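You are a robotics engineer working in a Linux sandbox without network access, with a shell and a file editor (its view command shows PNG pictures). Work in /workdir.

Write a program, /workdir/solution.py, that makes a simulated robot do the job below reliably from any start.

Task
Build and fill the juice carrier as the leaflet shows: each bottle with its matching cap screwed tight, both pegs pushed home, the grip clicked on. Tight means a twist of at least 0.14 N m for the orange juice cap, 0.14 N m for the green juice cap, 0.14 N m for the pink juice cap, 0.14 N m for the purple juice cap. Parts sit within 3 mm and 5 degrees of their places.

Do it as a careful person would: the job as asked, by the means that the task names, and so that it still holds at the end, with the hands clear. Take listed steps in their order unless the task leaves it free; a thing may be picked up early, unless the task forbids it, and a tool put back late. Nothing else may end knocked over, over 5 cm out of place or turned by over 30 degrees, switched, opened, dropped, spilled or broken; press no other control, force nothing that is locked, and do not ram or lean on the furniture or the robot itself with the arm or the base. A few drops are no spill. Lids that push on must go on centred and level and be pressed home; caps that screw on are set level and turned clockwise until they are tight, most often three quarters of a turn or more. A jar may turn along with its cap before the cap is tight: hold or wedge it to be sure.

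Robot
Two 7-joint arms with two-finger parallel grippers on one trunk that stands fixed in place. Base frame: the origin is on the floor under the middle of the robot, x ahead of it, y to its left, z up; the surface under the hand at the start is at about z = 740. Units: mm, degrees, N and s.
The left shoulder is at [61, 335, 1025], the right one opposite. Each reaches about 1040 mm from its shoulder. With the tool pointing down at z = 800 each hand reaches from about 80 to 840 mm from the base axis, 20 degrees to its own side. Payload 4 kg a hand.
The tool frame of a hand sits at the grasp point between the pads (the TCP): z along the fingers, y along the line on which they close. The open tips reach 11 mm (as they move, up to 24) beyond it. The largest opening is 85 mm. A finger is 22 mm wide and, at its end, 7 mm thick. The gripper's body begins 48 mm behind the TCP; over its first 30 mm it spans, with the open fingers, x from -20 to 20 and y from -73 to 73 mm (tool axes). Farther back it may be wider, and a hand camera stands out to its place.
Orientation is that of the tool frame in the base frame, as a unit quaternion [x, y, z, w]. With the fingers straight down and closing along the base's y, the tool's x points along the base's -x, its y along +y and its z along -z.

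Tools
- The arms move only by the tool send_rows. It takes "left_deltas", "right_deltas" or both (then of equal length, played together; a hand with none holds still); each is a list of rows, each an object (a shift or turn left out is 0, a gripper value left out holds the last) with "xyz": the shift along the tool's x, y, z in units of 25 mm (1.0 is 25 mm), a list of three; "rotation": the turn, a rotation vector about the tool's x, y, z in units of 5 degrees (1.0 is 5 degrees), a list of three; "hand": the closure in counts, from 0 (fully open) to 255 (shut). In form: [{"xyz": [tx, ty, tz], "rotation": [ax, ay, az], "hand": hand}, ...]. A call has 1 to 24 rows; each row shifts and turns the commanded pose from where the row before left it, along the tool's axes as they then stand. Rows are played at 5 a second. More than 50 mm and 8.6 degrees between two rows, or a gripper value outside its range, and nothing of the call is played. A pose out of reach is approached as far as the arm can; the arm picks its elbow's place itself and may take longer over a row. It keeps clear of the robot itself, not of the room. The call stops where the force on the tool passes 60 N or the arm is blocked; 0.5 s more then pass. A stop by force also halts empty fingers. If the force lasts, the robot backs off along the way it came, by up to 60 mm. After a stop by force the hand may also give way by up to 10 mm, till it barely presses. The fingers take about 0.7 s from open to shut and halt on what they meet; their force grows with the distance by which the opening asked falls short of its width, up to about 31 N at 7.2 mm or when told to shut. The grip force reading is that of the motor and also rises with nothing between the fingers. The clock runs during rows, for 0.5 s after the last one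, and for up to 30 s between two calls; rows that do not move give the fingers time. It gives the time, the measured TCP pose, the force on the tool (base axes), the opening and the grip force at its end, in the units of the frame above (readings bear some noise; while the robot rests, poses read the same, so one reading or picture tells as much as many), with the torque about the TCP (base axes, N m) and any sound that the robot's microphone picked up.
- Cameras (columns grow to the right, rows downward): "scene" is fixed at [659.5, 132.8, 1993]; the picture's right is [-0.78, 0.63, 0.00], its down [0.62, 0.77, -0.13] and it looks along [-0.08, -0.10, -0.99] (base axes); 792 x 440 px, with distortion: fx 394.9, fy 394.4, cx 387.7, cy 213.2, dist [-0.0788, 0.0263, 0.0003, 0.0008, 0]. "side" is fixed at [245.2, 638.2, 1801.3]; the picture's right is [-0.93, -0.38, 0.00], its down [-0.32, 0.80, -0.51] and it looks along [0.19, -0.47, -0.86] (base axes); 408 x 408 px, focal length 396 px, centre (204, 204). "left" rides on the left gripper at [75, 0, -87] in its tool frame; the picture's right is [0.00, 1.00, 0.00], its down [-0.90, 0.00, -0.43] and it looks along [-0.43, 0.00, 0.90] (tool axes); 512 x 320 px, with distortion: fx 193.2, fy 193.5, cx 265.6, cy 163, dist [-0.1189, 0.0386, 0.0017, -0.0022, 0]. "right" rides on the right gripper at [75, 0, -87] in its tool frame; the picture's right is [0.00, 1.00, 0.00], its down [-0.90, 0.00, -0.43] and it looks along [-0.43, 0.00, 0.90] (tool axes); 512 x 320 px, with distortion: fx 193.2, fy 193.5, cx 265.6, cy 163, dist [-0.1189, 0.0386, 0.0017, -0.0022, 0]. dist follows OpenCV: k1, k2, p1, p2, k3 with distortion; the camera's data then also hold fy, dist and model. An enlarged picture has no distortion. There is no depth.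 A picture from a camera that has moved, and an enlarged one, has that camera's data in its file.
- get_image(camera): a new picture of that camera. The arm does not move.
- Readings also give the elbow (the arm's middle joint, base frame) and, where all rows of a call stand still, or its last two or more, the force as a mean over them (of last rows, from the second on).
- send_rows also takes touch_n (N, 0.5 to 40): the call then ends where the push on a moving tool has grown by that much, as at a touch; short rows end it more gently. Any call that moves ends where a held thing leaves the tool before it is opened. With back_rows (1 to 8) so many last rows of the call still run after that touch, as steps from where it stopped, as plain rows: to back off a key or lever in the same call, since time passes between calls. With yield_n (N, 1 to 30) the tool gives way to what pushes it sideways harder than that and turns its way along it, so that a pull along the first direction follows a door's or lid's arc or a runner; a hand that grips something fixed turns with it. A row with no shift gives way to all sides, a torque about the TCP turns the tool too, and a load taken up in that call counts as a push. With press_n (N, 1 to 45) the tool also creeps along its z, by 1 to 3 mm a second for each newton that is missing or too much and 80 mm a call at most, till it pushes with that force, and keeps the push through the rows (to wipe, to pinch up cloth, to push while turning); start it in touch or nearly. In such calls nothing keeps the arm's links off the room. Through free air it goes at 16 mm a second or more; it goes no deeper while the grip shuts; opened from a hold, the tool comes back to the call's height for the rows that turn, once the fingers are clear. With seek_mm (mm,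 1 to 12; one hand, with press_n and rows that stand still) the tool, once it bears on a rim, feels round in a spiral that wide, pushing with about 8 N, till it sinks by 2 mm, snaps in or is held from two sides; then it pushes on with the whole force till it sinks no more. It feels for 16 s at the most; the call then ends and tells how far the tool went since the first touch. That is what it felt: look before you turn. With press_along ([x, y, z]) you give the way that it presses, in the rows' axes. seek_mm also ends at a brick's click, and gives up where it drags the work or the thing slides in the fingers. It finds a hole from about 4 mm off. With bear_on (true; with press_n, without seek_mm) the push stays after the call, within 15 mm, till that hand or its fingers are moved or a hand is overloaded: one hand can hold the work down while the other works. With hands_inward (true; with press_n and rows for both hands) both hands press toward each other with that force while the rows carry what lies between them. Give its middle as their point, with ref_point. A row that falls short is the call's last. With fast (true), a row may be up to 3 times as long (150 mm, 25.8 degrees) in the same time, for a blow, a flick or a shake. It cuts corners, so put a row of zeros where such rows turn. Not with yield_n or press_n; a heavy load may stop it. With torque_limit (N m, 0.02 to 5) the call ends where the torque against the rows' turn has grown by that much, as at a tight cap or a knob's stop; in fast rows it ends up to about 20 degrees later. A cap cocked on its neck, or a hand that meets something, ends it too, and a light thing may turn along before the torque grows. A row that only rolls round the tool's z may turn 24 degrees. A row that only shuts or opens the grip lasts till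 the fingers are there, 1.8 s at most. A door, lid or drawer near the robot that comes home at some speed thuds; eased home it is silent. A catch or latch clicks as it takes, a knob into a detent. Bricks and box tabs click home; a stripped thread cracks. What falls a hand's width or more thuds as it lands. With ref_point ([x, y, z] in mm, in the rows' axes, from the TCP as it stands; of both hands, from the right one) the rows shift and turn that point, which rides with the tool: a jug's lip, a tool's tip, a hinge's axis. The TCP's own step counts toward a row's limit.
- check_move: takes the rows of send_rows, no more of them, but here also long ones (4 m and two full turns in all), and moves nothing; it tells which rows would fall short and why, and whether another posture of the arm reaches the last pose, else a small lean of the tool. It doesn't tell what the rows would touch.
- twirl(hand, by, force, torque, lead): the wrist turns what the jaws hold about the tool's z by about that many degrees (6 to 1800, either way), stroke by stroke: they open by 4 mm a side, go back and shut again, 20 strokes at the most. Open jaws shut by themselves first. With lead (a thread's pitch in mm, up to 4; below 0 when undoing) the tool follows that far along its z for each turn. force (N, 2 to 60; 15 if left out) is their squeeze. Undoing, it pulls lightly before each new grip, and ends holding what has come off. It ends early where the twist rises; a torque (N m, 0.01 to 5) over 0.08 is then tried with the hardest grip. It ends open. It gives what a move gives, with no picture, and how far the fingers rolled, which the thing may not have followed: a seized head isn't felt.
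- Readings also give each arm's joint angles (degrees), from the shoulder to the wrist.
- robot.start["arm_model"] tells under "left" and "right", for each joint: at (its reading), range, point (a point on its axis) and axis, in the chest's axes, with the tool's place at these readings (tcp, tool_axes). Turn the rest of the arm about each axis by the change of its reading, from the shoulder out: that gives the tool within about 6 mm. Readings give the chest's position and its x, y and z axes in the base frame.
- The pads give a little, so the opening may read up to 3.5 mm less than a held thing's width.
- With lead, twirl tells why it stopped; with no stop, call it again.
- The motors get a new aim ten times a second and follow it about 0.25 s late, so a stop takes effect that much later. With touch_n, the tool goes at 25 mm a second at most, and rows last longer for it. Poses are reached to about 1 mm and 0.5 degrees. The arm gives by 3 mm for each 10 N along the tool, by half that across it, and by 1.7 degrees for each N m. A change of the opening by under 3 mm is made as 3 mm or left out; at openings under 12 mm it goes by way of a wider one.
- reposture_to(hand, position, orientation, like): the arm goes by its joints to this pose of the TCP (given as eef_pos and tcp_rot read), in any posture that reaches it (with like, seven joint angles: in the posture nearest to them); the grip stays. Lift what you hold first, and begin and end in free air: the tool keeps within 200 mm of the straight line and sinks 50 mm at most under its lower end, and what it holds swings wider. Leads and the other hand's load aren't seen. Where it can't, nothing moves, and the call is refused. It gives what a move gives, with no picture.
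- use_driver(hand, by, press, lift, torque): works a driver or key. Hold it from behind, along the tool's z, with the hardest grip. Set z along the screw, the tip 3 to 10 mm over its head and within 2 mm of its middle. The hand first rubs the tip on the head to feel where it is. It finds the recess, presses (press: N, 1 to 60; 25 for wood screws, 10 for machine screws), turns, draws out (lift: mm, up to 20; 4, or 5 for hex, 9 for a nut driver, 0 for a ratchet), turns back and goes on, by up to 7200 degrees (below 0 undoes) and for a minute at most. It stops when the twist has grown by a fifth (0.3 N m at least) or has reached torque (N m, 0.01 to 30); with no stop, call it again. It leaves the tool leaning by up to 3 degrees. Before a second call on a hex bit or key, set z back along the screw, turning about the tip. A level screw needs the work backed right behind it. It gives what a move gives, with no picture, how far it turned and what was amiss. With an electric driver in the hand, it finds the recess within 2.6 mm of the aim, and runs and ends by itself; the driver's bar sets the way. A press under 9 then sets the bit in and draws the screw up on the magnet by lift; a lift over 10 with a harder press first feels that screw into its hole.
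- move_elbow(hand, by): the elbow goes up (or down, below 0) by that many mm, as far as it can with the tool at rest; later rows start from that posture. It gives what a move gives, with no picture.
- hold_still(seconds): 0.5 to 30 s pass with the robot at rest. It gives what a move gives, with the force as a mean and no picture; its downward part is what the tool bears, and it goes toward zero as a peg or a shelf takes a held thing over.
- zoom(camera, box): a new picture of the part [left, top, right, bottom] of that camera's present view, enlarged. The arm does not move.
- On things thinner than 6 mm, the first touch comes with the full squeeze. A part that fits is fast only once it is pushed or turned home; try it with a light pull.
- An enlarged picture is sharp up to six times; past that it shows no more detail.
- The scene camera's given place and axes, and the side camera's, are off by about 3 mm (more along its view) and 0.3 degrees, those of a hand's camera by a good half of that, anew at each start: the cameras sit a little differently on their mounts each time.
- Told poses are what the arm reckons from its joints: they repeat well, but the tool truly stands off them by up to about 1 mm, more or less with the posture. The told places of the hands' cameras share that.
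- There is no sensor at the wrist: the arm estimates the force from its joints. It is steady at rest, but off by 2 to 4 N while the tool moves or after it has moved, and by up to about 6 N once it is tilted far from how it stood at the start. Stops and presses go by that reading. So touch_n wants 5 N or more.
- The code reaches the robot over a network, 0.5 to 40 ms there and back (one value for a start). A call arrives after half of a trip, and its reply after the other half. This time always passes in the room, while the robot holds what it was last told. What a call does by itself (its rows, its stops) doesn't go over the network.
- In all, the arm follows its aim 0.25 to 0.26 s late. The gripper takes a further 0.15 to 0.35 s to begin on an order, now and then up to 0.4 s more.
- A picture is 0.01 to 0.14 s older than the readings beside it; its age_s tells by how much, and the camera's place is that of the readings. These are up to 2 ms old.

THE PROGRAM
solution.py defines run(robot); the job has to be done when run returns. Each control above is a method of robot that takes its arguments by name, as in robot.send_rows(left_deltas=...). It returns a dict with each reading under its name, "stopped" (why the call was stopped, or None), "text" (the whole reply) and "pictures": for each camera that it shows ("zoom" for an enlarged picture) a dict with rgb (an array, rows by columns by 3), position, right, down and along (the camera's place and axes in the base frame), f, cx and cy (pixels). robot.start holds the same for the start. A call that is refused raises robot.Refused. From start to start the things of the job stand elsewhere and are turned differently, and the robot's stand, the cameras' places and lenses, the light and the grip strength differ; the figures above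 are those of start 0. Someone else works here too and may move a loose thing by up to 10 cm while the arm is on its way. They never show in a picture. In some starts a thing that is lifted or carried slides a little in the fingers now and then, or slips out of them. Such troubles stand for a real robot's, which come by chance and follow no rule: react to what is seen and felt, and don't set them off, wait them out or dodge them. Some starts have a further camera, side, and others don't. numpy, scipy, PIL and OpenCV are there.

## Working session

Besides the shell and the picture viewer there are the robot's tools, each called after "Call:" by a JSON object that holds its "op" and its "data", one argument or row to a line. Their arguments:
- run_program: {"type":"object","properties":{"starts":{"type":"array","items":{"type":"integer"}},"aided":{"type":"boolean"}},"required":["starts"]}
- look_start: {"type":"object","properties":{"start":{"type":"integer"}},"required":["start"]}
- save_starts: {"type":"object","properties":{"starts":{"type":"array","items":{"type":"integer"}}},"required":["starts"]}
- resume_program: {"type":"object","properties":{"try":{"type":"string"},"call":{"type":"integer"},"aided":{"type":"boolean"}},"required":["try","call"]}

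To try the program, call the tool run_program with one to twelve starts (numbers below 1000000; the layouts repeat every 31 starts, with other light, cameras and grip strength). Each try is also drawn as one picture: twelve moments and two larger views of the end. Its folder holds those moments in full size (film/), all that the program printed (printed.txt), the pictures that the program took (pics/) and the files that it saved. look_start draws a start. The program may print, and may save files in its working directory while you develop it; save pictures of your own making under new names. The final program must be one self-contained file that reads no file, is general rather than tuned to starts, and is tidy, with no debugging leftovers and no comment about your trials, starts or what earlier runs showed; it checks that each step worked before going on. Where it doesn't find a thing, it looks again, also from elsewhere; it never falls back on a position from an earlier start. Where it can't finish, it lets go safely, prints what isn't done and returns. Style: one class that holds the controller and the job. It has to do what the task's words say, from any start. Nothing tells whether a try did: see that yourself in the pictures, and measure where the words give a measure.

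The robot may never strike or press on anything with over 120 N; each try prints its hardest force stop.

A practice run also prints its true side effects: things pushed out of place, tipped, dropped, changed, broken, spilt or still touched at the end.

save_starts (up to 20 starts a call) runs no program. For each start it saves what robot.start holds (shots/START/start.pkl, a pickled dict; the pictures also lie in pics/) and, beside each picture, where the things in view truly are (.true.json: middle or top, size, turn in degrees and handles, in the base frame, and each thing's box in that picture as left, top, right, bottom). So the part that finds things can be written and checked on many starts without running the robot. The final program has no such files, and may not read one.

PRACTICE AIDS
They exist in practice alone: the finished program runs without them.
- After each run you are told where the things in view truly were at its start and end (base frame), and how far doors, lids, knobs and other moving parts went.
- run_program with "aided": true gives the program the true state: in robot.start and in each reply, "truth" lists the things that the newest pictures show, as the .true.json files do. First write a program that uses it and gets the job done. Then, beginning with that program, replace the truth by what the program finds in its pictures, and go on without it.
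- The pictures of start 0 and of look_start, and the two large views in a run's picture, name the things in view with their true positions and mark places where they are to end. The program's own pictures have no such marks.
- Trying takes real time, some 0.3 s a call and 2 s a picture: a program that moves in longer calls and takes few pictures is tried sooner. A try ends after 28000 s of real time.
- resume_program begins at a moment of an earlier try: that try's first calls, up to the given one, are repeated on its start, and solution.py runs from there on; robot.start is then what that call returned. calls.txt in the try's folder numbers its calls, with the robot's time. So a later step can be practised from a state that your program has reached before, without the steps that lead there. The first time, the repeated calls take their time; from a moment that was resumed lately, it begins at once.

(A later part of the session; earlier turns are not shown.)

```bash
cd /workdir && sed -n 420,830p solution.py
```

```text
    Returns the best score and its pose. The score is the share of the right colours inside less that just outside.
    """
    paints = list({paint: None for _, paint, _ in parts})
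    pieces = [(apply(pose @ place, piece), 255 if k in model["bare"] else paints.index(paint) + 1)
              for model, paint, place in parts for k, piece in enumerate(model["pieces"])]
    corners = np.vstack([points for points, _ in pieces])
    middle = (corners.min(0) + corners.max(0)) / 2
    depths = (corners - place_of(view["pose"])) @ view["pose"][:3, 2]
    pixel, uv = depths.mean() / view["f"], project(view, corners)
    if depths.min() < 30 or np.ptp(uv, axis=0).max() > 1500:
        return -1.0, pose
    halo, reach = int(7 / pixel) + 1, int(reach / pixel)
    low = uv.min(0) - halo - 1
    size = (np.ptp(uv, axis=0) + 2 * halo + 4).astype(int)
    labels = np.zeros(size[::-1], np.uint8)
    for points, label in sorted(pieces, key=lambda piece: piece[0][:, 2].max()):
        fill(labels, project(view, points) - low, label)
    around = (cv2.dilate(labels, np.ones((2 * halo + 1,) * 2)) > 0) & (cv2.dilate(labels, np.ones((3, 3))) == 0)
    painted = max(1, ((labels > 0) & (labels < 255)).sum())
    window = np.array([[1, 0, reach - low[0]], [0, 1, reach - low[1]]]), tuple((size + 2 * reach).tolist())
    score = 0
    for label, paint in enumerate(paints, 1):
        found = cv2.warpAffine(paint_map(view, paint), *window) * cv2.warpAffine(view["vacant"], *window) / 255
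        weights = ((labels == label) / painted - around / around.sum()).astype(np.float32)
        score = score + cv2.matchTemplate(found, weights, cv2.TM_CCORR)
    _, best, _, shift = cv2.minMaxLoc(score)
    return best, frame(point_under(view, project(view, middle) + shift - reach, middle[2]) - middle) @ pose


def settle(view, parts, rest, pose, reach, sweep):
    """Matches a group that rests in that way near the pose, then fits its first part's edges.

    Returns the pose and its merit: 1 for a thing in plain sight, about half of that for a half hidden one.
    """
    pivot = pose @ inv(rest) @ frame(apply(rest, parts[0][0]["middle"]))
    score, pose = max((match(view, parts, moved(pose, pivot, (0, 0, 0, 0, 0, angle)), reach)
                       for angle in {-sweep, 0, sweep}), key=rank)
    result = fit(parts[0][0], pose, [view], (reach / 5, reach / 5, 0.05, 0.01, 0.01, 0.01 + sweep),
                 frame(place_of(pose)), [(model, pose @ place) for model, _, place in parts[1:]])
    return result["pose"], score * (0.1 + 1.1 * result["support"])


def search(view, parts, rest, yaws):
    """Pose and merit of the best match anywhere on the table, for a group that rests at that height and lean."""
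    corners = apply(rest, np.vstack([apply(place, model["corners"]) for model, _, place in parts]))
    middle, size = (corners.min(0) + corners.max(0)) / 2, norm(np.ptp(corners, axis=0)[:2])
    pixels = size * view["f"] / (view["pose"][2, 3] - middle[2])
    mass = np.max([paint_map(view, paint) for _, paint, _ in parts], 0) * view["vacant"] / 255
    inner, outer = [cv2.blur(cv2.blur(mass, (n, n)), (n, n)) for n in (int(0.4 * pixels) | 1, int(pixels) | 1)]
    contrast, best, tried = inner - outer, (rest, 0.0), 0
    while best[1] < 0.7 and tried < 5 and contrast.max() > 0.06:
        peak = cv2.minMaxLoc(contrast)[3]
        cv2.circle(contrast, peak, int(0.6 * pixels) + 1, 0, -1)
        place = point_under(view, peak, middle[2])
        if in_work_area(place):
            tried += 1
            score, pose = max((match(view, parts, frame(place, yaw) @ frame(-middle) @ rest, 10 + size / 5)
                               for yaw in yaws), key=rank)
            if score > 0.75 * best[1]:
                found = settle(view, parts, rest, pose, 8 + size / 25, np.ptp(yaws[:2]) / 3)
                best = max(best, found, key=lambda found: found[1])
    return best


def paint_share(view, model, paint, pose, others):
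    """How much of what the picture should show of a body has its colour. Pixels that are accounted for count less."""
    points = apply(pose, 0.9 * model["skin"] + 0.1 * model["middle"])
    uv = project(view, points)
    shown = (uv > 0).all(1) & (uv < view["rgb"].shape[1::-1]).all(1)
    shown[shown] = unhidden(points[shown], place_of(view["pose"]), [*others, *view["covers"]])
    worth = paint_map(view, paint) * (0.3 + 0.7 * view["vacant"]) / 255
    return sample(worth, uv[shown][None]).mean() if shown.any() else 0.0


def colour_cloud(views, paint, grid, others, holes):
    """For each point of the grid, how far the pictures speak for (1) or against (-2) a thing of that colour there.

    Holes in the colour up to that size (mm), as print and labels leave them, count as coloured.
    """
    cloud, points = np.zeros(grid.shape[:3]), grid.reshape(-1, *grid.shape[2:])
    for view in views:
        eye, size = place_of(view["pose"]), view["rgb"].shape[1::-1]
        scale = view["f"] / norm(points.mean((0, 1)) - eye)
        known = skins([*others, *view["covers"]])
        uv = project(view, known).round().astype(int)
        inside = (uv >= 0).all(1) & (uv < size).all(1) & ((known - eye) @ view["pose"][:3, 2] > 20)
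        depth = np.full(size[::-1], 1e4, np.float32)
        np.minimum.at(depth, tuple(uv[inside].T[::-1]), norm(known[inside] - eye, axis=1))
        depth = cv2.erode(depth, np.ones((int(7 * scale) | 1,) * 2))
        uv = project(view, points)
        shown = (uv > 0).all(2) & (uv < size).all(2) & (norm(points - eye, axis=2) < sample(depth, uv) + 5)
        found = paint_map(view, paint).astype(np.float32) / 255
        own = cv2.morphologyEx(found * view["vacant"], cv2.MORPH_OPEN, np.ones((5, 5)))
        filled = cv2.morphologyEx(own, cv2.MORPH_CLOSE, np.ones((int(holes * scale) | 1,) * 2))
        worth = np.max([3 * own - 2, 2.6 * filled - 2, 2.15 * found - 2], 0)
        cloud += np.where(shown, sample(worth, uv), -0.1).reshape(cloud.shape) / len(views)
    return cloud


def cloud_poses(model, cloud, grid):
    """Different poses in which the model fills the cloud's brightest part, the best first."""
    rng, count, step = np.random.default_rng(0), 240, grid[1, 0, 0, 0] - grid[0, 0, 0, 0]
    points = rng.permutation(model["skin"])[:160] - model["middle"]
    radius = norm(points, axis=1).max()
    bright = gaussian_filter(cloud.clip(0), 1.5).ravel() ** 4 + 1e-12
    places = grid.reshape(-1, 3)[rng.choice(cloud.size, count, p=bright / bright.sum())]
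    square = Rotation.create_group("O")[rng.integers(24, size=count)]
    turns = (Rotation.from_rotvec(np.outer(rng.uniform(0, 2 * np.pi, count), Z)) * square).as_matrix()
    for blur, stride in ((3, 0.5), (2, 0.3), (1.2, 0.15), (0.7, 0.06), (0.5, 0.03)):
        table = gaussian_filter(cloud, blur)
        for _ in range(5):
            scale = stride * np.r_[0, rng.uniform(0.1, 1, 15)][:, None]
            spins = rng.standard_normal((count, 16, 3)) * scale * rng.choice((0.1, 1), (count, 16, 3))
            tried = Rotation.from_rotvec(spins.reshape(-1, 3)).as_matrix().reshape(count, 16, 3, 3) @ turns[:, None]
            spots = places[:, None] + radius / 2 * scale * rng.standard_normal((count, 16, 3))
            index = (points @ tried.swapaxes(2, 3) + spots[:, :, None] - grid[0, 0, 0]) / step
            scores = map_coordinates(table, np.moveaxis(index, -1, 0), order=1, cval=-1).mean(2) - 0.002 * spots[..., 2]
            best = np.arange(count), scores.argmax(1)
            turns, places = tried[best], spots[best]
    poses, edges, outline = [], cKDTree(model["edges"][:, 0]), np.vstack([model["corners"], model["edges"][::5, 0]])
    for k in np.argsort(-scores[best]):
        pose = frame(places[k])
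        pose[:3, :3] = turns[k]
        pose = pose @ frame(-model["middle"])
        if all(edges.query(apply(inv(other) @ pose, outline))[0].max() > 2.6 for other in poses):
            poses.append(pose)
        if len(poses) == 14:
            break
    return poses


def can_lie(model, pose, others, table):
    """Whether a body at that pose touches the table or another body, and is sunk in neither."""
    points = apply(pose, model["skin"])
    depths = [points[:, 2] - table]
    for body, place in others:
        local = apply(inv(place), points)
        depths += [(local @ planes[:, :3].T + planes[:, 3]).max(1) for planes in body["planes"]]
    depths = np.min(depths, 0)
    return depths.min() < 6 and points[:, 2].min() > table - 4 and (depths < -2).mean() < 0.06


def locate(model, paint, views, spot, others, table):
    """Fits a body that lies in any way near the spot to pictures from several sides."""
    radius = norm(model["bounds"][1] - model["middle"])
    step = (radius + 50) / 36
    across, heights = step * np.arange(-36, 37), np.arange(table - 3 * step, table + radius + 140, step)
    grid = np.stack(np.meshgrid(spot[0] + across, spot[1] + across, heights, indexing="ij"), -1)
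    cloud = np.where(grid[..., 2] > table - step, colour_cloud(views, paint, grid, others, 0.65 * radius), -1)
    others = [(body, pose) for body, pose in others if norm(apply(pose, body["skin"]) - spot, axis=1).min() < 300]

    def refined(pose):
        for shift in (2.5, 1):
            result = fit(model, pose, views, [shift] * 3 + [min(8, 90 * shift / radius)] * 3,
                         pose @ frame(model["middle"]), others)
            pose = result["pose"]
        # Each picture is judged by itself, as the camera's place is only known to a millimetre.
        singles = [fit(model, pose, [view], (0.9, 0.9, 0.9, 0.1, 0.1, 0.1), others=others) for view in views]
        result["support"] = sum(single["support"] * single["count"] for single in singles) / max(1, result["count"])
        result["share"] = np.mean([paint_share(view, model, paint, pose, others) for view in views])
        result["merit"] = (result["support"] - 0.45) * result["share"] * result["count"]
        return result

    results = [refined(pose) for pose in cloud_poses(model, cloud, grid)]
    first = max(results, key=lambda result: result["merit"])["pose"]
    results += [refined(first @ about(model["middle"], turn(rotvec))) for rotvec in (90 * X, 180 * X, 270 * X, 180 * Z)]
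    return max((result for result in results if can_lie(model, result["pose"], others, table)),
               key=lambda result: result["merit"], default=None)


def at_rest(model, pose, table):
    """The pose laid flat on the table, if it is so but for the error of measuring."""
    normals = ConvexHull(apply(pose, model["corners"])).equations[:, :3]
    flat = about(apply(pose, model["middle"]), swing(normals[normals[:, 2].argmin()], -Z)) @ pose
    flat = frame((table - apply(flat, model["corners"])[:, 2].min()) * Z) @ flat
    return flat if norm(apply(flat - pose, model["corners"]), axis=1).max() < 3.5 else pose


def reads_upright(views, pose):
    """Whether the print on a green slat is the right way up: the gap between its words is then right of the middle."""
    sights = [unit(apply(inv(pose), place_of(view["pose"])))[1] for view in views]
    view, side = views[np.abs(sights).argmax()], np.sign(max(sights, key=abs))
    strips = [apply(pose, box(sign * side * np.arange(2.5, 8), (3 * side,), (14.5, 15.5))) for sign in (1, -1)]
    left, right = sample(view["tones"], project(view, strips))[..., 0].mean(1)
    return left > right


def rolled_right(model, views, pose, others):
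    """The pose of the grip, rolled about its length so that the U of its ends has one even tone in the pictures."""
    line = np.array([(0, y, z) for y, z in itertools.product(np.linspace(-6.8, 6.8, 9), np.linspace(2, 18, 9))
                     if abs(y) > 6 or z > 17])
    axes, options = pose @ frame(model["middle"]), []
    for roll in (0, 90, 180, 270):
        rolled, unevenness, support = moved(pose, axes, (0, 0, 0, roll, 0, 0)), 0.01, 0
        for view in views:
            result = fit(model, rolled, [view], (0.9, 0.9, 0.9, 2, 0.1, 0.1), axes, others)
            facing = unit(apply(inv(result["pose"]), place_of(view["pose"])))[0]
            uv = project(view, apply(result["pose"], line + np.sign(facing) * model["bounds"][1, 0] * X))
            unevenness += max(0, abs(facing) - 0.3) * sample(view["tones"], uv[None])[..., 0].std()
            support += result["support"]
        options.append((np.log(unevenness) - support, rolled))
    return min(options, key=rank)[1]


# ------------------------------------------------------------------ the robot and the kit

TABLE = 740.0
SIDE = {"left": 1, "right": -1}
OTHER = {"left": "right", "right": "left"}
SHOULDER = np.array([61.0, 335.0, 1025.0])
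WRIST = 309.5                  # from the TCP back to the wrist's middle
ARM_SPAN = (262.0, 724.0)      # from the shoulder to the wrist
UPPER_ARM, FOREARM = 421.0, 314.5
EASY_TWIST = 15.0              # the last joint's angle from which it can turn equally far both ways
DOWN = np.diag([-1.0, 1, -1, 1])

# Poses of the tool from which its camera sees the origin.
SIGHTS = [frame(yaw=yaw) @ turn(lean * Y) @ DOWN @ frame(yaw=spin) @ frame(np.negative(spot))
          for yaw in range(0, 360, 30) for lean in (15, 35, 55) for spin in range(0, 360, 60)
          for spot in ((0, 0, 180), (-110, 0, 140), (0, 140, 150), (0, -140, 150))]

# Each model has its origin in the middle of its underside; boards lie along x.
MODELS = {
    "base": shape(box((-71.5, 71.5), (-72.9, 72.9), (0, 12)), *mirrored(
        box((63.3, 71.5), (-72.9, 72.9), (12, 78)),
        *mirrored(box((57.6, 63.3), (4.3, 58.9), (12, 78)), box((57.6, 63.3), (65.6, 72.9), (12, 78)),
                  box((3.5, 57.6), (4.5, 7.5), (12, 20)), box((3.5, 6.5), (7.5, 59), (12, 20)), axis=1))),
    "slat": shape(box((-62.7, 62.7), (-3, 3), (0, 30)), spacing=2.0, bevel=1.2),
    "divider": shape(box((-58, 58), (-3, 3), (0, 30)), *mirrored(box((4.5, 58), (-3, 3), (30, 60))),
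                     spacing=2.0, bevel=1.1),
    "handle": shape(*mirrored(box((3.5, 63), (-4, 4), (0, 30)),
                              plate([(39.7, 139), (60.9, 139), (55.9, 165), (39.7, 165)], 8)),
                    box((-63, 63), (-4, 4), (30, 43.5)), box((-49, 49), (-4, 4), (43.5, 53)),
                    plate([(-63, 53), (63, 53), (63, 128), (60.9, 139), (-60.9, 139), (-63, 128)], 8),
                    plate([(-55.9, 165), (55.9, 165), (52, 185), (-52, 185)], 8), bevel=1.1),
    "peg": shape(box((-8.75, 8.75), (-7.9, 7.9), (0, 15.8)),
                 np.vstack([ring(3.9, -8.75, n=16), ring(3.9, -27, n=16), ring(2.1, -29.5, n=16)])[:, ::-1] + 7.9 * Z,
                 spacing=1.5, bevel=1.1),
    "grip": shape(box((-38, 38), (-9, 9), (16, 20)), *mirrored(box((-38, 38), (4.7, 9), (0, 16)), axis=1),
                  spacing=2.0, bevel=1.1),
    "bottle": shape(np.vstack([ring(10, 0, 12.5, 32), ring(10, 1.5, 14, 32), ring(10, 83.5, 14, 32), ring(14.85, 100)]),
                    np.vstack([ring(14.85, 100), ring(14.85, 117.4)]),
                    marks=side_marks(24.1, 16.7, 43, 73, (0, 90, 180, 270)), bare=(1,)),
    "cap": shape(np.vstack([ring(18.2, 0, n=48), ring(18.2, 14, n=48)]), marks=[ring(15.2, 0, n=48)[::-1]],
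                 spacing=2.0, bevel=0.9),
    "rack": shape(box((-52, 52), (-158, 60), (0, 12)), *mirrored(
        *[box((0, 50), (y + s * 4, y + s * 9), (12, 22)) for y in range(-140, 1, 35) for s in (-1, 1)],
        *[box((0, 50), (40 + s * 5, 40 + s * 10), (12, 34)) for s in (-1, 1)]), spacing=4.0),
    "leaflet": shape(np.vstack([box((0, 170), (-210, 210), (0,)), box((148,), (-210, 210), (257,))]), spacing=8.0),
}
SYMMETRY = {"leaflet": 360, "rack": 360, "base": 180, "slat": 180, "divider": 180, "handle": 180,
            "peg": 360, "grip": 180, "bottle": 90, "cap": 30}

# The ranges of hue, chroma and lightness of each thing's colour, measured against the table's grey.
WOOD = ((3, 16), (0.3, 0.8), (-0.9, 0.5))
BROWN = ((-14, 1), (0.2, 0.6), (-2, -0.2))
PAINTS = {
    "base": WOOD, "plain slat": WOOD, "divider": WOOD, "handle": WOOD, "rack": BROWN, "peg": BROWN,
    "green slat": ((70, 112), (0.2, 2), (-2, 0.3)),
    "grip": ((-200, 200), (-1, 0.15), (-2, -0.44)),
    "leaflet": ((-200, 200), (-1, 0.25), (0.15, 2)),
    "orange cap": ((-4, 16), (0.85, 3), (-1, 0.5)), "orange bottle": ((-2, 22), (0.45, 3), (-0.6, 0.5)),
    "green cap": ((78, 112), (0.35, 3), (-1, 0.5)), "green bottle": ((28, 62), (0.25, 3), (-1, 0.5)),
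    "pink cap": ((-66, -44), (0.35, 3), (-0.5, 0.5)), "pink bottle": ((-41, -15), (0.25, 3), (-0.5, 0.5)),
    "purple cap": ((-145, -104), (0.25, 3), (-1, 0.5)), "purple bottle": ((-100, -64), (0.14, 3), (-1, 0.2)),
}

# Where the boards stand across the rack.
RACK_SLOTS = {"green slat 1": -140, "plain slat 1": -105, "green slat 2": -70, "plain slat 2": -35,
              "divider": 0, "handle": 40}

# The leaflet's view from above, in the frame of the carrier's base.
CELLS = {"purple": (-32, 33.2), "pink": (32, 33.2), "orange": (-32, -33.2), "green": (32, -33.2)}
WALL = 71.5                    # from the middle to the outside of a wall with a peg hole
PEG_SEAT = np.array([80.25, 0, 52.3])
PEGS = ("peg 1", "peg 2")
CAP_HEIGHT = 106.0             # of a tight cap's rim over its bottle's foot
TIGHT = 0.2                    # N m: the twist asked for, with a margin
KIT = ["leaflet", "base", "rack", *RACK_SLOTS, *[f"{colour} {kind}" for kind in ("cap", "bottle") for colour in CELLS],
       *PEGS, "grip"]


def kind_of(name):
    return next(word for word in name.split() if word in MODELS)


def model_of(name):
    return MODELS[kind_of(name)]


def sort_of(name):
    """The name without the number that tells two of a sort apart."""
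    return name.rstrip(" 12")


def paint_of(name):
    return PAINTS[sort_of(name)]


def yaws_of(name):
    """The turns in which a thing is searched for. The leaflet faces the robot."""
    if name == "leaflet":
        return np.arange(-30, 31, 6)
    return np.arange(0, SYMMETRY[kind_of(name)], {"cap": 30, "bottle": 15, "peg": 15}.get(kind_of(name), 9))


def grasp(point, width, opening, yaw=0, pitch=0, roll=0, inset=7, cost=0.0, skew=0):
    """A hold with the pads on a point of a thing, that far (inset) from the finger tips.

    At yaw 0 the fingers come from above and close along the thing's y, with the camera on its -x side;
    pitch leans the hand towards +x. With roll the hand tips a board over in its slot, about the board's x,
    and with skew it turns a small thing on the table as the fingers close.
    "pose" is the tool's pose relative to the held thing, "pick" relative to the thing as it stands.
    """
    tip = gripper_boxes(width)[0, 1, 2]
    pose = frame(point, yaw) @ turn(pitch * Y) @ DOWN @ frame((inset - tip) * Z)
    return {"pose": pose, "pick": moved(pose, frame((*point[:2], 5)), (0, 0, 0, roll, 0, skew)), "width": width,
            "opening": opening + 2 * (point[2] - 5) * abs(np.radians(roll)), "slack": 3 + abs(skew) / 4,
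            "cost": cost + (pitch / 30) ** 2 + (roll / 4) ** 2 + (skew / 15) ** 2}


def low_grasp(width, opening, yaw, pitch, x=0.0, skew=0):
    """A hold on a low thing, with the finger tips just over the table."""
    height = 2.5 + 6 * np.cos(np.radians(pitch)) + 11 * abs(np.sin(np.radians(pitch)))
    return grasp((x, 0, height), width, opening, yaw, pitch, inset=6, skew=skew)


def bar_grasp(yaw, slant, spin, back):
    """A level hold on the handle's top bar, with the lower finger in the hand hole."""
    pose = frame(175 * Z, yaw + slant) @ turn(90 * Y) @ turn(spin * Z) @ frame(-back * Z)
    return {"pose": pose, "pick": pose, "width": 20, "opening": 30, "slack": 3, "cost": (slant / 18) ** 2 + back - 14}


LEANS = (0, 15, -15, 30, -30, 45, -45)
GRASPS = {
    "base": [grasp((64.5 * side, y, 66), 14, 40, yaw, pitch, inset=14, cost=abs(y) / 40)
             for side in (-1, 1) for y in (0, 28, -28) for yaw in (90, 270) for pitch in LEANS],
    "slat": [grasp((0, 0, 30 - depth / 2), 6, 16, yaw, 0, roll, depth / 2, (16 - depth) / 8)
             for yaw in (0, 180) for roll in (0, 5, -5) for depth in (16, 10)],
    "divider": [grasp((43 * side, 0, 53), 6, 16, 90 - 90 * side, pitch, roll)
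                for side in (-1, 1) for pitch in (0, 10, 20) for roll in (0, 4, -4, 8, -8)],
    "handle": [bar_grasp(yaw, slant, spin, back) for yaw in (90, 270) for spin in (90, 270)
               for slant, back in ((0, 14), (14, 14), (-14, 14), (28, 14), (-28, 14), (0, 20))],
    "bottle": [grasp((0, 0, 110), 28, 60, yaw, pitch, inset=8) for yaw in range(0, 360, 30) for pitch in LEANS],
    "cap": [low_grasp(37, 62, yaw, 0) for yaw in range(0, 360, 30)],
    "peg": [low_grasp(16, 40, 180, pitch, 5) for pitch in (-28, -36)],
    "grip": [{**grasp((0, 0, 14), 18, 42, yaw, pitch, inset=6), "slack": 1.5}      # on its side it is 2 mm wider
             for yaw in (0, 180) for pitch in LEANS],
}


# Holds that only serve to move a thing to another place on the table.
ROUGH_GRASPS = {
    **GRASPS,
    "cap": [low_grasp(37, 62, yaw, pitch) for yaw in range(0, 360, 20) for pitch in (0, 12, 24, 36)],
    "peg": [low_grasp(width, width + 30, yaw, pitch, x, skew) for pitch in (0, 20, -20, 35, 45, 55)
            for width, yaw, x in ((16, 0, 0), (16, 180, 0), (38, 90, -10), (38, 270, -10))
            for skew in ((0, 15, -15, 30, -30) if width == 16 else (0,))],
    "grip": GRASPS["grip"] + [low_grasp(width, opening, yaw + side, pitch, 0, skew) for side in (0, 180)
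                              for width, opening, yaw, skews in ((18, 60, 0, (0, 20, -20, 35, -35)), (76, 85, 90, (0,)))
                              for pitch in (0, 20, -20, 35, 45, 55) for skew in skews],
}

# Lines on which a fallen part can be pinched: a point, the direction, the width, and the pads' least depth past it.
PINCH_LINES = {
    "slat": [((x, 0, 15), Z, 30, 1.5) for x in (-40, 40)]
    + [((x, 0, z), Y, 6, 1.5) for x in (-40, 0, 40) for z in (8, 22)],
    "divider": [((x, 0, 30), Z, 60, 1.5) for x in (-25, 25)]
    + [((x, 0, z), Y, 6, 1.5) for x in (-43, 43) for z in (8, 52)],
    "bottle": [((0, 0, 55), Y, 47, 8)],
    "cap": [((0, 0, 7), Y, 37, 1.5)],
    "peg": [((0, 0, 7.9), Y, 16, -2.5)],
    "grip": [((0, 0, 10), X, 76, -2.5), ((0, 0, 12), Y, 18, 1.5)],
}

# The turns that leave a part looking the same, and those onto a side on which it can be laid on its way up.
SAME_TURNS = {"slat": [180 * X], "peg": [90 * X, 180 * X, 270 * X], "bottle": [90 * Z],
              "cap": [yaw * Z for yaw in range(15, 180, 15)]}
SIDE_TURNS = {"grip": [90 * X, -90 * X], "cap": [90 * Y, -90 * Y], "bottle": [90 * Y, -90 * Y],
              "slat": [90 * X, -90 * X], "divider": [90 * X, -90 * X]}


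def same_poses(name, pose):
    turns = [] if name.startswith("green slat") else SAME_TURNS.get(kind_of(name), [])
    return [pose, *[pose @ about(model_of(name)["middle"], turn(rotvec)) for rotvec in turns]]


@functools.cache
def pinches(kind):
    """Holds from all sides, for a part that has fallen."""
    holds = []
    for (point, axis, width, least), pitch, yaw, inset, aside in itertools.product(
            PINCH_LINES[kind], range(0, 360, 15), (0, 180), (-2.5, 1.5, 3.5, 8, 14), (0, 7.5, -7.5)):
        tip = gripper_boxes(width)[0, 1, 2]
        pose = frame(point) @ swing(Y, axis) @ turn(pitch * Y) @ frame((0, 0, inset - tip), yaw) @ frame(aside * X)
        if inset >= least and box_distance(apply(inv(pose), MODELS[kind]["skin"][::2]), gripper_boxes(width + 6)) > 2:
            holds.append({"pose": pose, "pick": pose, "width": width, "opening": min(85, width + 13), "slack": 4,
                          "cost": abs(aside) / 8 + max(0, 8 - inset) / 3})
    return holds


# ------------------------------------------------------------------ the arms

def tool_pose(numbers):
    """The tool's pose from six numbers: its place, its lean from straight down (two) and its twist."""
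    return frame(numbers[:3]) @ turn((*numbers[3:5], 0)) @ frame(yaw=numbers[5]) @ DOWN


def arm_vector(hand, pose):
    return place_of(pose) - WRIST * pose[:3, 2] - SHOULDER * (1, SIDE[hand], 1)
```

```bash
cd /workdir && ls runs/049_start40004 | head -20; grep -n -i -E -A7 "twirl" runs/049_start40004/log.txt | cut -c1-330 | head -50; sed -n 1,60p src/dev.py
```

```text
calls.txt
f001_top.jpg
f002.pkl
f002_base.jpg
f003.pkl
f003_base.jpg
f004.pkl
f004_base.jpg
f005.pkl
f005_base.jpg
f006.pkl
f006_base.jpg
f007.pkl
f007_base.jpg
f008.pkl
f008_base.jpg
f009.pkl
f009_base.jpg
f010.pkl
f010_base.jpg
164:   [354] twirl 900 the twist at the wrist rose to the torque asked for 444.0 [0.16, 0.06, 0.12]
165-   [355] shut right 36.7 [ 0.4 -1.   0.7]
166-   [356] press [([468.1, 41.3, 884.6], [-1.1, -1.7, 9.2], 0.12)]
167-   [357] press [([468.6, 41.2, 884.2], [-1.4, -1.5, 8.2], 0.39)]
168-  f096 inspect1 base: sup 0.92/333 col 0.66 at [444.2   1.8 739.9] -75.5 d [-0.4  0.5 -0.4] [ 0.   0.  -0.1]
169-== pink cap call 364 clock 734.6 real 644 cpu 46
170-  f097 top(7): lel 0.47 bab 0.65 rar 0.81 pic 1.04 orc 0.84 grc 0.92 pe1 0.90 pe2 0.84 grg 1.10 ?lel 0.47
171-   take pink cap right [ 738. -202.  765.   -0.   -0. -240.] [ 11.  69.   0.  40.   0.  71. -71.]
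--
183:   [392] twirl 900 the twist at the wrist rose to the torque asked for 412.0 [0.14, -0.22, 0.05]
184-   [393] shut right 36.7 [-1.1 -1.   1.1]
185-   [394] press [([484.8, -20.1, 884.3], [-0.9, -1.4, 9.3], 0.24)]
186-   [395] press [([485.1, -19.6, 883.9], [-0.2, -0.5, 7.1], 0.3)]
187-  f103 inspect1 base: sup 0.80/315 col 0.69 at [444.7   1.7 739.7] -75.7 d [-0.1  1.  -0.3] [ 0.  -0.  -0.2]
188-== orange cap call 402 clock 836.8 real 739 cpu 49
189-  f104 top(8): lel 0.47 bab 0.63 rar 0.82 orc 0.84 grc 0.92 pe1 0.92 pe2 0.86 grg 1.09 ?lel 0.47
190-   take orange cap right [ 447. -350.  765.   -0.    0. -210.] [ -2.  37.   0. 118.   0.  25. -28.]
--
203:   [428] twirl 900 the twist at the wrist rose to the torque asked for 440.0 [0.19, -0.23, 0.0]
204-   [429] shut right 36.7 [-0.5 -1.   0.7]
205-   [430] press [([404.3, 24.7, 883.7], [-0.3, 1.3, 6.9], 0.23)]
206-  f110 inspect1 base: sup 0.72/370 col 0.42 at [4.437e+02 6.000e-01 7.401e+02] -77.7 d [ 0.5 -0.1  0.5] [-0.   0.  -2.1]
207-== green cap call 436 clock 938.0 real 832 cpu 52
208-  f111 top(8): lel 0.47 bab 0.67 rar 0.91 grc 0.92 pe1 0.90 pe2 0.86 grg 1.09 ?lel 0.47
209-   take green cap right [ 551. -348.  765.   -0.    0. -240.] [ -2.  45.   0.  97.   0.  38. -58.]
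210-  f112 inspect1 green cap: sup 0.62/77 col 1.00 at [ 552.7 -349.5  740.2] 0.1 d [ 1.5 -1.2  0.2] [0.  0.  0.1]
--
220:   [462] twirl 900 the twist at the wrist rose to the torque asked for 456.0 [-0.06, -0.25, -0.03]
221-   [463] shut right 36.7 [-1.5 -0.3  0.7]
222-   [464] press [([418.5, -37.1, 883.5], [-0.7, -2.0, 8.4], 0.13)]
223-   [465] press [([418.7, -37.3, 883.1], [-2.6, -2.4, 8.5], 0.27)]
224-  f117 inspect1 base: sup 0.83/269 col 0.66 at [444.9  -0.  740.1] -80.3 d [ 0.8  1.7 -0.2] [-0.  -0.  -2.5]
225-== handle call 472 clock 1043.0 real 929 cpu 55
226-  f118 top(7): lel 0.47 bab 0.69 rar 0.84 pe1 0.91 pe2 0.83 grg 1.10 ?lel 0.47
227-  f119 inspect1 base: sup 0.90/244 col 0.66 at [ 4.453e+02 -2.000e-01  7.399e+02] -80.5 d [ 0.3  0.4 -0.3] [ 0.   0.  -0.2]


# ================================================================== development only
import pickle, os, time, glob, traceback
TRUE = {"carrier base": "base", "cross divider": "divider", "handle board": "handle", "mango juice bottle": "orange bottle",
        "lime juice bottle": "green bottle", "guava juice bottle": "pink bottle", "grape juice bottle": "purple bottle",
        "orange juice cap": "orange cap", "green juice cap": "green cap", "pink juice cap": "pink cap", "purple juice cap": "purple cap"}

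def true_pose(t):
    return frame(t["centre"], t["yaw"]) @ frame((10.25 * (t["name"] == "locking peg"), 0, -t["size"][2] / 2))

def log(*a):
    with open("log.txt", "a") as f: print(*a, file=f)

def slim(view):
    return {k: v for k, v in view.items() if k not in ("tones", "colours", "paints", "vacant", "covers")}

class Dev(CarrierJob):
    n = 0
    ncalls = 0
    stop_before = None
    def call(self, control, **a):
        self.ncalls += 1
        r = super().call(control, **a)
        odd = [l for l in r["text"].split("\n") if not l.startswith(("clock", "left_", "right_", "chest", "picture", "stopped")) and l.strip() and "joints allow" not in l and "stops so far" not in l]
        if control == "reposture_to": log(f"   [{self.ncalls}] reposture", a["hand"], np.round(a["like"]), r[a["hand"] + "_joint angles"], r["stopped"], odd)
        if control == "twirl": log(f"   [{self.ncalls}] twirl", a["by"], r["stopped"], r.get("fingers rolled"), r[a["hand"] + "_moment"])
        if control == "send_rows":
            hands = [h for h in SIDE if h + "_deltas" in a]
            if len(hands) == 2 or "press_n" in a: log(f"   [{self.ncalls}] press", [(r[h + "_eef_pos"], r[h + "_wrist_force"], r[h + "_moment"][2]) for h in hands])
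            if r["stopped"] or odd:
                log(f"   [{self.ncalls}]", str(r["stopped"])[:150].replace("the force on the tool changed by as much as was asked", "TOUCH")[:90], str(odd)[:200], [r[h + "_joint angles"] for h in hands] if "touch_n" not in a else "")
        if r.get("truth") and a.get("camera") == "scene" and control == "get_image": self.truth = r["truth"]
        return r

    def set_gap(self, hand, gap):
        super().set_gap(hand, gap)
        if gap == 0: log(f"   [{self.ncalls}] shut {hand}", self.gap(hand), self.force(hand))

    def lower(self, hand, goal, *a, **k):
        r = super().lower(hand, goal, *a, **k)
        log(f"   [{self.ncalls}] lower short {r:.1f}", self.force(hand))
        return r

    def squeeze(self, hand, home):
        r = super().squeeze(hand, home)
        log(f"   [{self.ncalls}] squeeze short {r:.1f}")
        return r

    def take(self, hand, name, hold, *a):
        log(f"   take {name} {hand}", tool_numbers(hand, self.pose(name) @ hold["pick"]).round(), posture(hand, self.pose(name) @ hold["pick"]).round())
        super().take(hand, name, hold, *a)

    def watch(self, *a):
        ok = super().watch(*a)
        if not ok: log("!! no observer")
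        return ok

    def calibrate(self, hand):
        super().calibrate(hand)
```

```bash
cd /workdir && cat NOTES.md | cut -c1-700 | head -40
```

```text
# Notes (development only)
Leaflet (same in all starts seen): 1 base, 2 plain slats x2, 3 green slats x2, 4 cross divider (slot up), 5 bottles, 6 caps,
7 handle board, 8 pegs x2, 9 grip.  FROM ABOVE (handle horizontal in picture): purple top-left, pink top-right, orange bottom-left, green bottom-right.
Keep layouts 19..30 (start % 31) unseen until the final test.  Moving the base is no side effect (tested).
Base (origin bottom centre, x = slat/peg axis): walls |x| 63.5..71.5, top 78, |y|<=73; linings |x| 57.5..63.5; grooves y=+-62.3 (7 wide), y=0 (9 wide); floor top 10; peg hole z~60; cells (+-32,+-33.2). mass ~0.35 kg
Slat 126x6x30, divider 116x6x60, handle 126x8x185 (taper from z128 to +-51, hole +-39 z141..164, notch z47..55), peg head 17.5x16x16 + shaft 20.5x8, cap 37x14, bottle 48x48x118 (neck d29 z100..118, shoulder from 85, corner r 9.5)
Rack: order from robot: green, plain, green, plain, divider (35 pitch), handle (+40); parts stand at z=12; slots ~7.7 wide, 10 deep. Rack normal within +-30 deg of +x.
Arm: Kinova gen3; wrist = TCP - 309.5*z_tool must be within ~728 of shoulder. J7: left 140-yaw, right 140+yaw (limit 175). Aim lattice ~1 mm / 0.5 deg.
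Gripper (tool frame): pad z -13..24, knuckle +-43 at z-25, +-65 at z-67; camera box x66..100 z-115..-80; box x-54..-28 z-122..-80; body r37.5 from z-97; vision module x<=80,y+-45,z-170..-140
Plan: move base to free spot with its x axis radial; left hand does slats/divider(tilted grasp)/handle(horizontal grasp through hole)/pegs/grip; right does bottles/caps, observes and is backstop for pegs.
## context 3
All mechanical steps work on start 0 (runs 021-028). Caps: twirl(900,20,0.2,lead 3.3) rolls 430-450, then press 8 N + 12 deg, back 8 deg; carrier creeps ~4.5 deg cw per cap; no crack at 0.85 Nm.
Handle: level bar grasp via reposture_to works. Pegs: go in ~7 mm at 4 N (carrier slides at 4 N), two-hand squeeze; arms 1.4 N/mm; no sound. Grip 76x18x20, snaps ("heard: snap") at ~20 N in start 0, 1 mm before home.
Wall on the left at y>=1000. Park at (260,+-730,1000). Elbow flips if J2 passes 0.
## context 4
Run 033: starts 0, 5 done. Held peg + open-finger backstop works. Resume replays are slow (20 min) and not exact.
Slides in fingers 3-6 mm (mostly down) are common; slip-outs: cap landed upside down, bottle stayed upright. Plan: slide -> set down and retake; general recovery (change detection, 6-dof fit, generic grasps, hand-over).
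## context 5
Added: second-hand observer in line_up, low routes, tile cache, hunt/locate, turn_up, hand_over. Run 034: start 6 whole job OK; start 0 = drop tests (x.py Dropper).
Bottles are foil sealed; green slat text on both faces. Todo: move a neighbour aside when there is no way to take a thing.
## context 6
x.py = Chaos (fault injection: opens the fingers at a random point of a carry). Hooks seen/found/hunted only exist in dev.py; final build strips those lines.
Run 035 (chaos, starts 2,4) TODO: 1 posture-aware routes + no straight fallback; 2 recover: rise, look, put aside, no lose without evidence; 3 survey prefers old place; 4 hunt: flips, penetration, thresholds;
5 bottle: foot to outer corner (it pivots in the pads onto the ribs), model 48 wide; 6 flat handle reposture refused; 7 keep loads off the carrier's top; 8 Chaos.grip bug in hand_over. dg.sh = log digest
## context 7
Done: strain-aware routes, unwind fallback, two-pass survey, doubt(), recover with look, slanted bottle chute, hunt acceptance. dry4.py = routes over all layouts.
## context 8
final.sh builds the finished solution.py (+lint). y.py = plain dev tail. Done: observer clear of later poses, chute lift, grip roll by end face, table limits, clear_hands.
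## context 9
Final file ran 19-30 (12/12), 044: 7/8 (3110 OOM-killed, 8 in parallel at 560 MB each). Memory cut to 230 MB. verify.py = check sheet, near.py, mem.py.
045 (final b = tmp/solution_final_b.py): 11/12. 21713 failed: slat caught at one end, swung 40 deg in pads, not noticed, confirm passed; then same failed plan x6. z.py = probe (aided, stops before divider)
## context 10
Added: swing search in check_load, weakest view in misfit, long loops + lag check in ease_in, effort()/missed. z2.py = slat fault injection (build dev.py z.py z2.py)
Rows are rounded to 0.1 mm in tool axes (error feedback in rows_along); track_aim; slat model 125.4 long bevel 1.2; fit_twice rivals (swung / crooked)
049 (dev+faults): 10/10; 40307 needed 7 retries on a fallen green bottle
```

```bash
cd /workdir; python3 - <<'EOF'
import glob,re,ast
out=[]
for f in sorted(glob.glob('runs/049_*/log.txt')):
    L=open(f).read().split('\n'); row=[]
    for i,l in enumerate(L):
        if 'twirl 900' in l:
            m0=ast.literal_eval(l[l.rindex('['):])[2]; rolled=l[:l.rindex('[')].split()[-1]; ms=[]
            for k in L[i+2:i+7]:
                if '] press' in k: ms.append(ast.literal_eval(k[k.index('press')+6:])[0][2])
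                else: break
            row.append((rolled,'asked' in l,m0,max(ms),len(ms))); out.append((max(ms)-m0,max(ms),'asked' in l))
    print(f.split('/')[1],row)
print(len(out), 'min rise',min(o[0] for o in out),'min abs',min(o[1] for o in out), all(o[2] for o in out))
EOF
python3 - <<'EOF'
# number of last turns per cap in run 050 (the loop ends early only once the twist has grown by more than 0.2 N m)
import glob,collections
c=collections.Counter()
for f in sorted(glob.glob('/workdir/runs/050_*/calls.txt')):
    L=[l.split() for l in open(f) if l.split() and l.split()[0].isdigit()]
    row=[]
    for i,l in enumerate(L):
        if l[3]=='twirl':
            j=i+1
            while L[j][3]=='send_rows': j+=1
            row.append(j-i-1-5)
    c.update(row); print(f.split('/')[-2],row)
print(c)
EOF
```

```text
049_start18612 [('435.0', True, 0.11, 0.41, 1), ('440.0', True, 0.01, 0.47, 1), ('456.0', True, 0.03, 0.62, 2), ('438.0', True, -0.01, 0.36, 1)]
049_start31016 [('440.0', True, 0.1, 0.6, 1), ('452.0', True, -0.02, 0.47, 1), ('447.0', True, 0.04, 0.45, 1), ('459.0', True, 0.08, 0.45, 1)]
049_start40004 [('444.0', True, 0.12, 0.39, 2), ('412.0', True, 0.05, 0.3, 2), ('440.0', True, 0.0, 0.23, 1), ('456.0', True, -0.03, 0.27, 2)]
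049_start40105 [('447.0', True, 0.0, 0.35, 2), ('441.0', True, 0.04, 0.3, 1), ('457.0', True, 0.01, 0.32, 1), ('434.0', True, -0.02, 0.42, 1)]
049_start40206 [('441.0', True, -0.1, 0.32, 1), ('452.0', True, -0.17, 0.06, 1), ('448.0', True, -0.1, 0.26, 1), ('447.0', True, 0.0, 0.51, 1)]
049_start40307 [('432.0', True, -0.08, 0.53, 1), ('437.0', True, -0.12, 0.37, 1), ('438.0', True, 0.01, 0.26, 1), ('459.0', True, 0.05, 0.53, 1)]
049_start40408 [('436.0', True, 0.05, 0.39, 1), ('442.0', True, -0.14, 0.35, 1), ('452.0', True, -0.12, 0.31, 2), ('432.0', True, -0.05, 0.38, 1)]
049_start40509 [('456.0', True, -0.24, 0.3, 1), ('440.0', True, -0.19, 0.09, 1), ('440.0', True, -0.24, 0.03, 1), ('433.0', True, -0.19, 0.37, 1)]
049_start7132 [('441.0', True, -0.12, 0.47, 1), ('412.0', True, 0.06, 0.41, 1), ('436.0', True, 0.08, 0.46, 1), ('442.0', True, 0.04, 0.43, 1)]
049_start9303 [('448.0', True, 0.07, 0.43, 2), ('438.0', True, -0.05, 0.53, 1), ('412.0', True, 0.02, 0.3, 1), ('451.0', True, 0.04, 0.41, 1)]
40 min rise 0.23 min abs 0.03 True
050_start50003 [2, 3, 2, 3]
050_start51151 [3, 3, 3, 3]
050_start52299 [3, 4, 3, 3]
050_start53447 [4, 3, 2, 3]
050_start54595 [4, 2, 4, 2]
050_start55743 [4, 3, 3, 3]
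050_start56891 [3, 3, 3, 2]
050_start58039 [3, 2, 3, 3]
050_start59187 [3, 4, 3, 3]
050_start60335 [3, 3, 3, 2]
050_start61483 [4, 2, 3, 2]
050_start62631 [3, 2, 3, 2]
Counter({3: 29, 2: 12, 4: 7})
```

```bash
cd /workdir && python3 - <<'EOF'
import glob,collections
# a pressing turn lasts 8 rows + 0.5 s = 2.1 s: count those that directly follow the re-grip
for run in ('049','050'):
    c=collections.Counter()
    for f in sorted(glob.glob(f'/workdir/runs/{run}_*/calls.txt')):
        L=[l.split() for l in open(f) if l.split() and l.split()[0].isdigit()]
        row=[]
        for i,l in enumerate(L):
            if l[3]=='twirl':
                j=i+2
                while float(L[j][1])-float(L[j-1][1])>1.9: j+=1
                row.append(j-i-2)
        c.update(row); print(f.split('/')[-2],row)
    print(run,c)
EOF
grep -n -i -E "#.*(start [0-9]|trial|run [0-9]|earlier run|debug)|open\(|pickle|truth|imwrite|sleep" solution.py; grep -c "^class " solution.py; grep -n "print(" solution.py
```

```text
049_start18612 [1, 1, 2, 1]
049_start31016 [1, 1, 1, 1]
049_start40004 [2, 2, 1, 2]
049_start40105 [2, 1, 1, 1]
049_start40206 [1, 1, 1, 1]
049_start40307 [1, 1, 1, 1]
049_start40408 [1, 1, 2, 1]
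049_start40509 [1, 1, 1, 1]
049_start7132 [1, 1, 1, 1]
049_start9303 [2, 1, 1, 1]
049 Counter({1: 33, 2: 7})
050_start50003 [1, 1, 1, 1]
050_start51151 [1, 1, 1, 1]
050_start52299 [1, 2, 1, 1]
050_start53447 [1, 1, 1, 1]
050_start54595 [1, 1, 2, 1]
050_start55743 [1, 1, 1, 1]
050_start56891 [1, 1, 1, 1]
050_start58039 [1, 1, 1, 1]
050_start59187 [1, 2, 1, 1]
050_start60335 [1, 1, 1, 1]
050_start61483 [1, 1, 1, 1]
050_start62631 [1, 1, 1, 1]
050 Counter({1: 45, 2: 3})
1
2153:            print(f"{title}: {trouble}")
2178:        print(f"Not done: {', '.join(left)}." if left else "The carrier is built and filled.")
```

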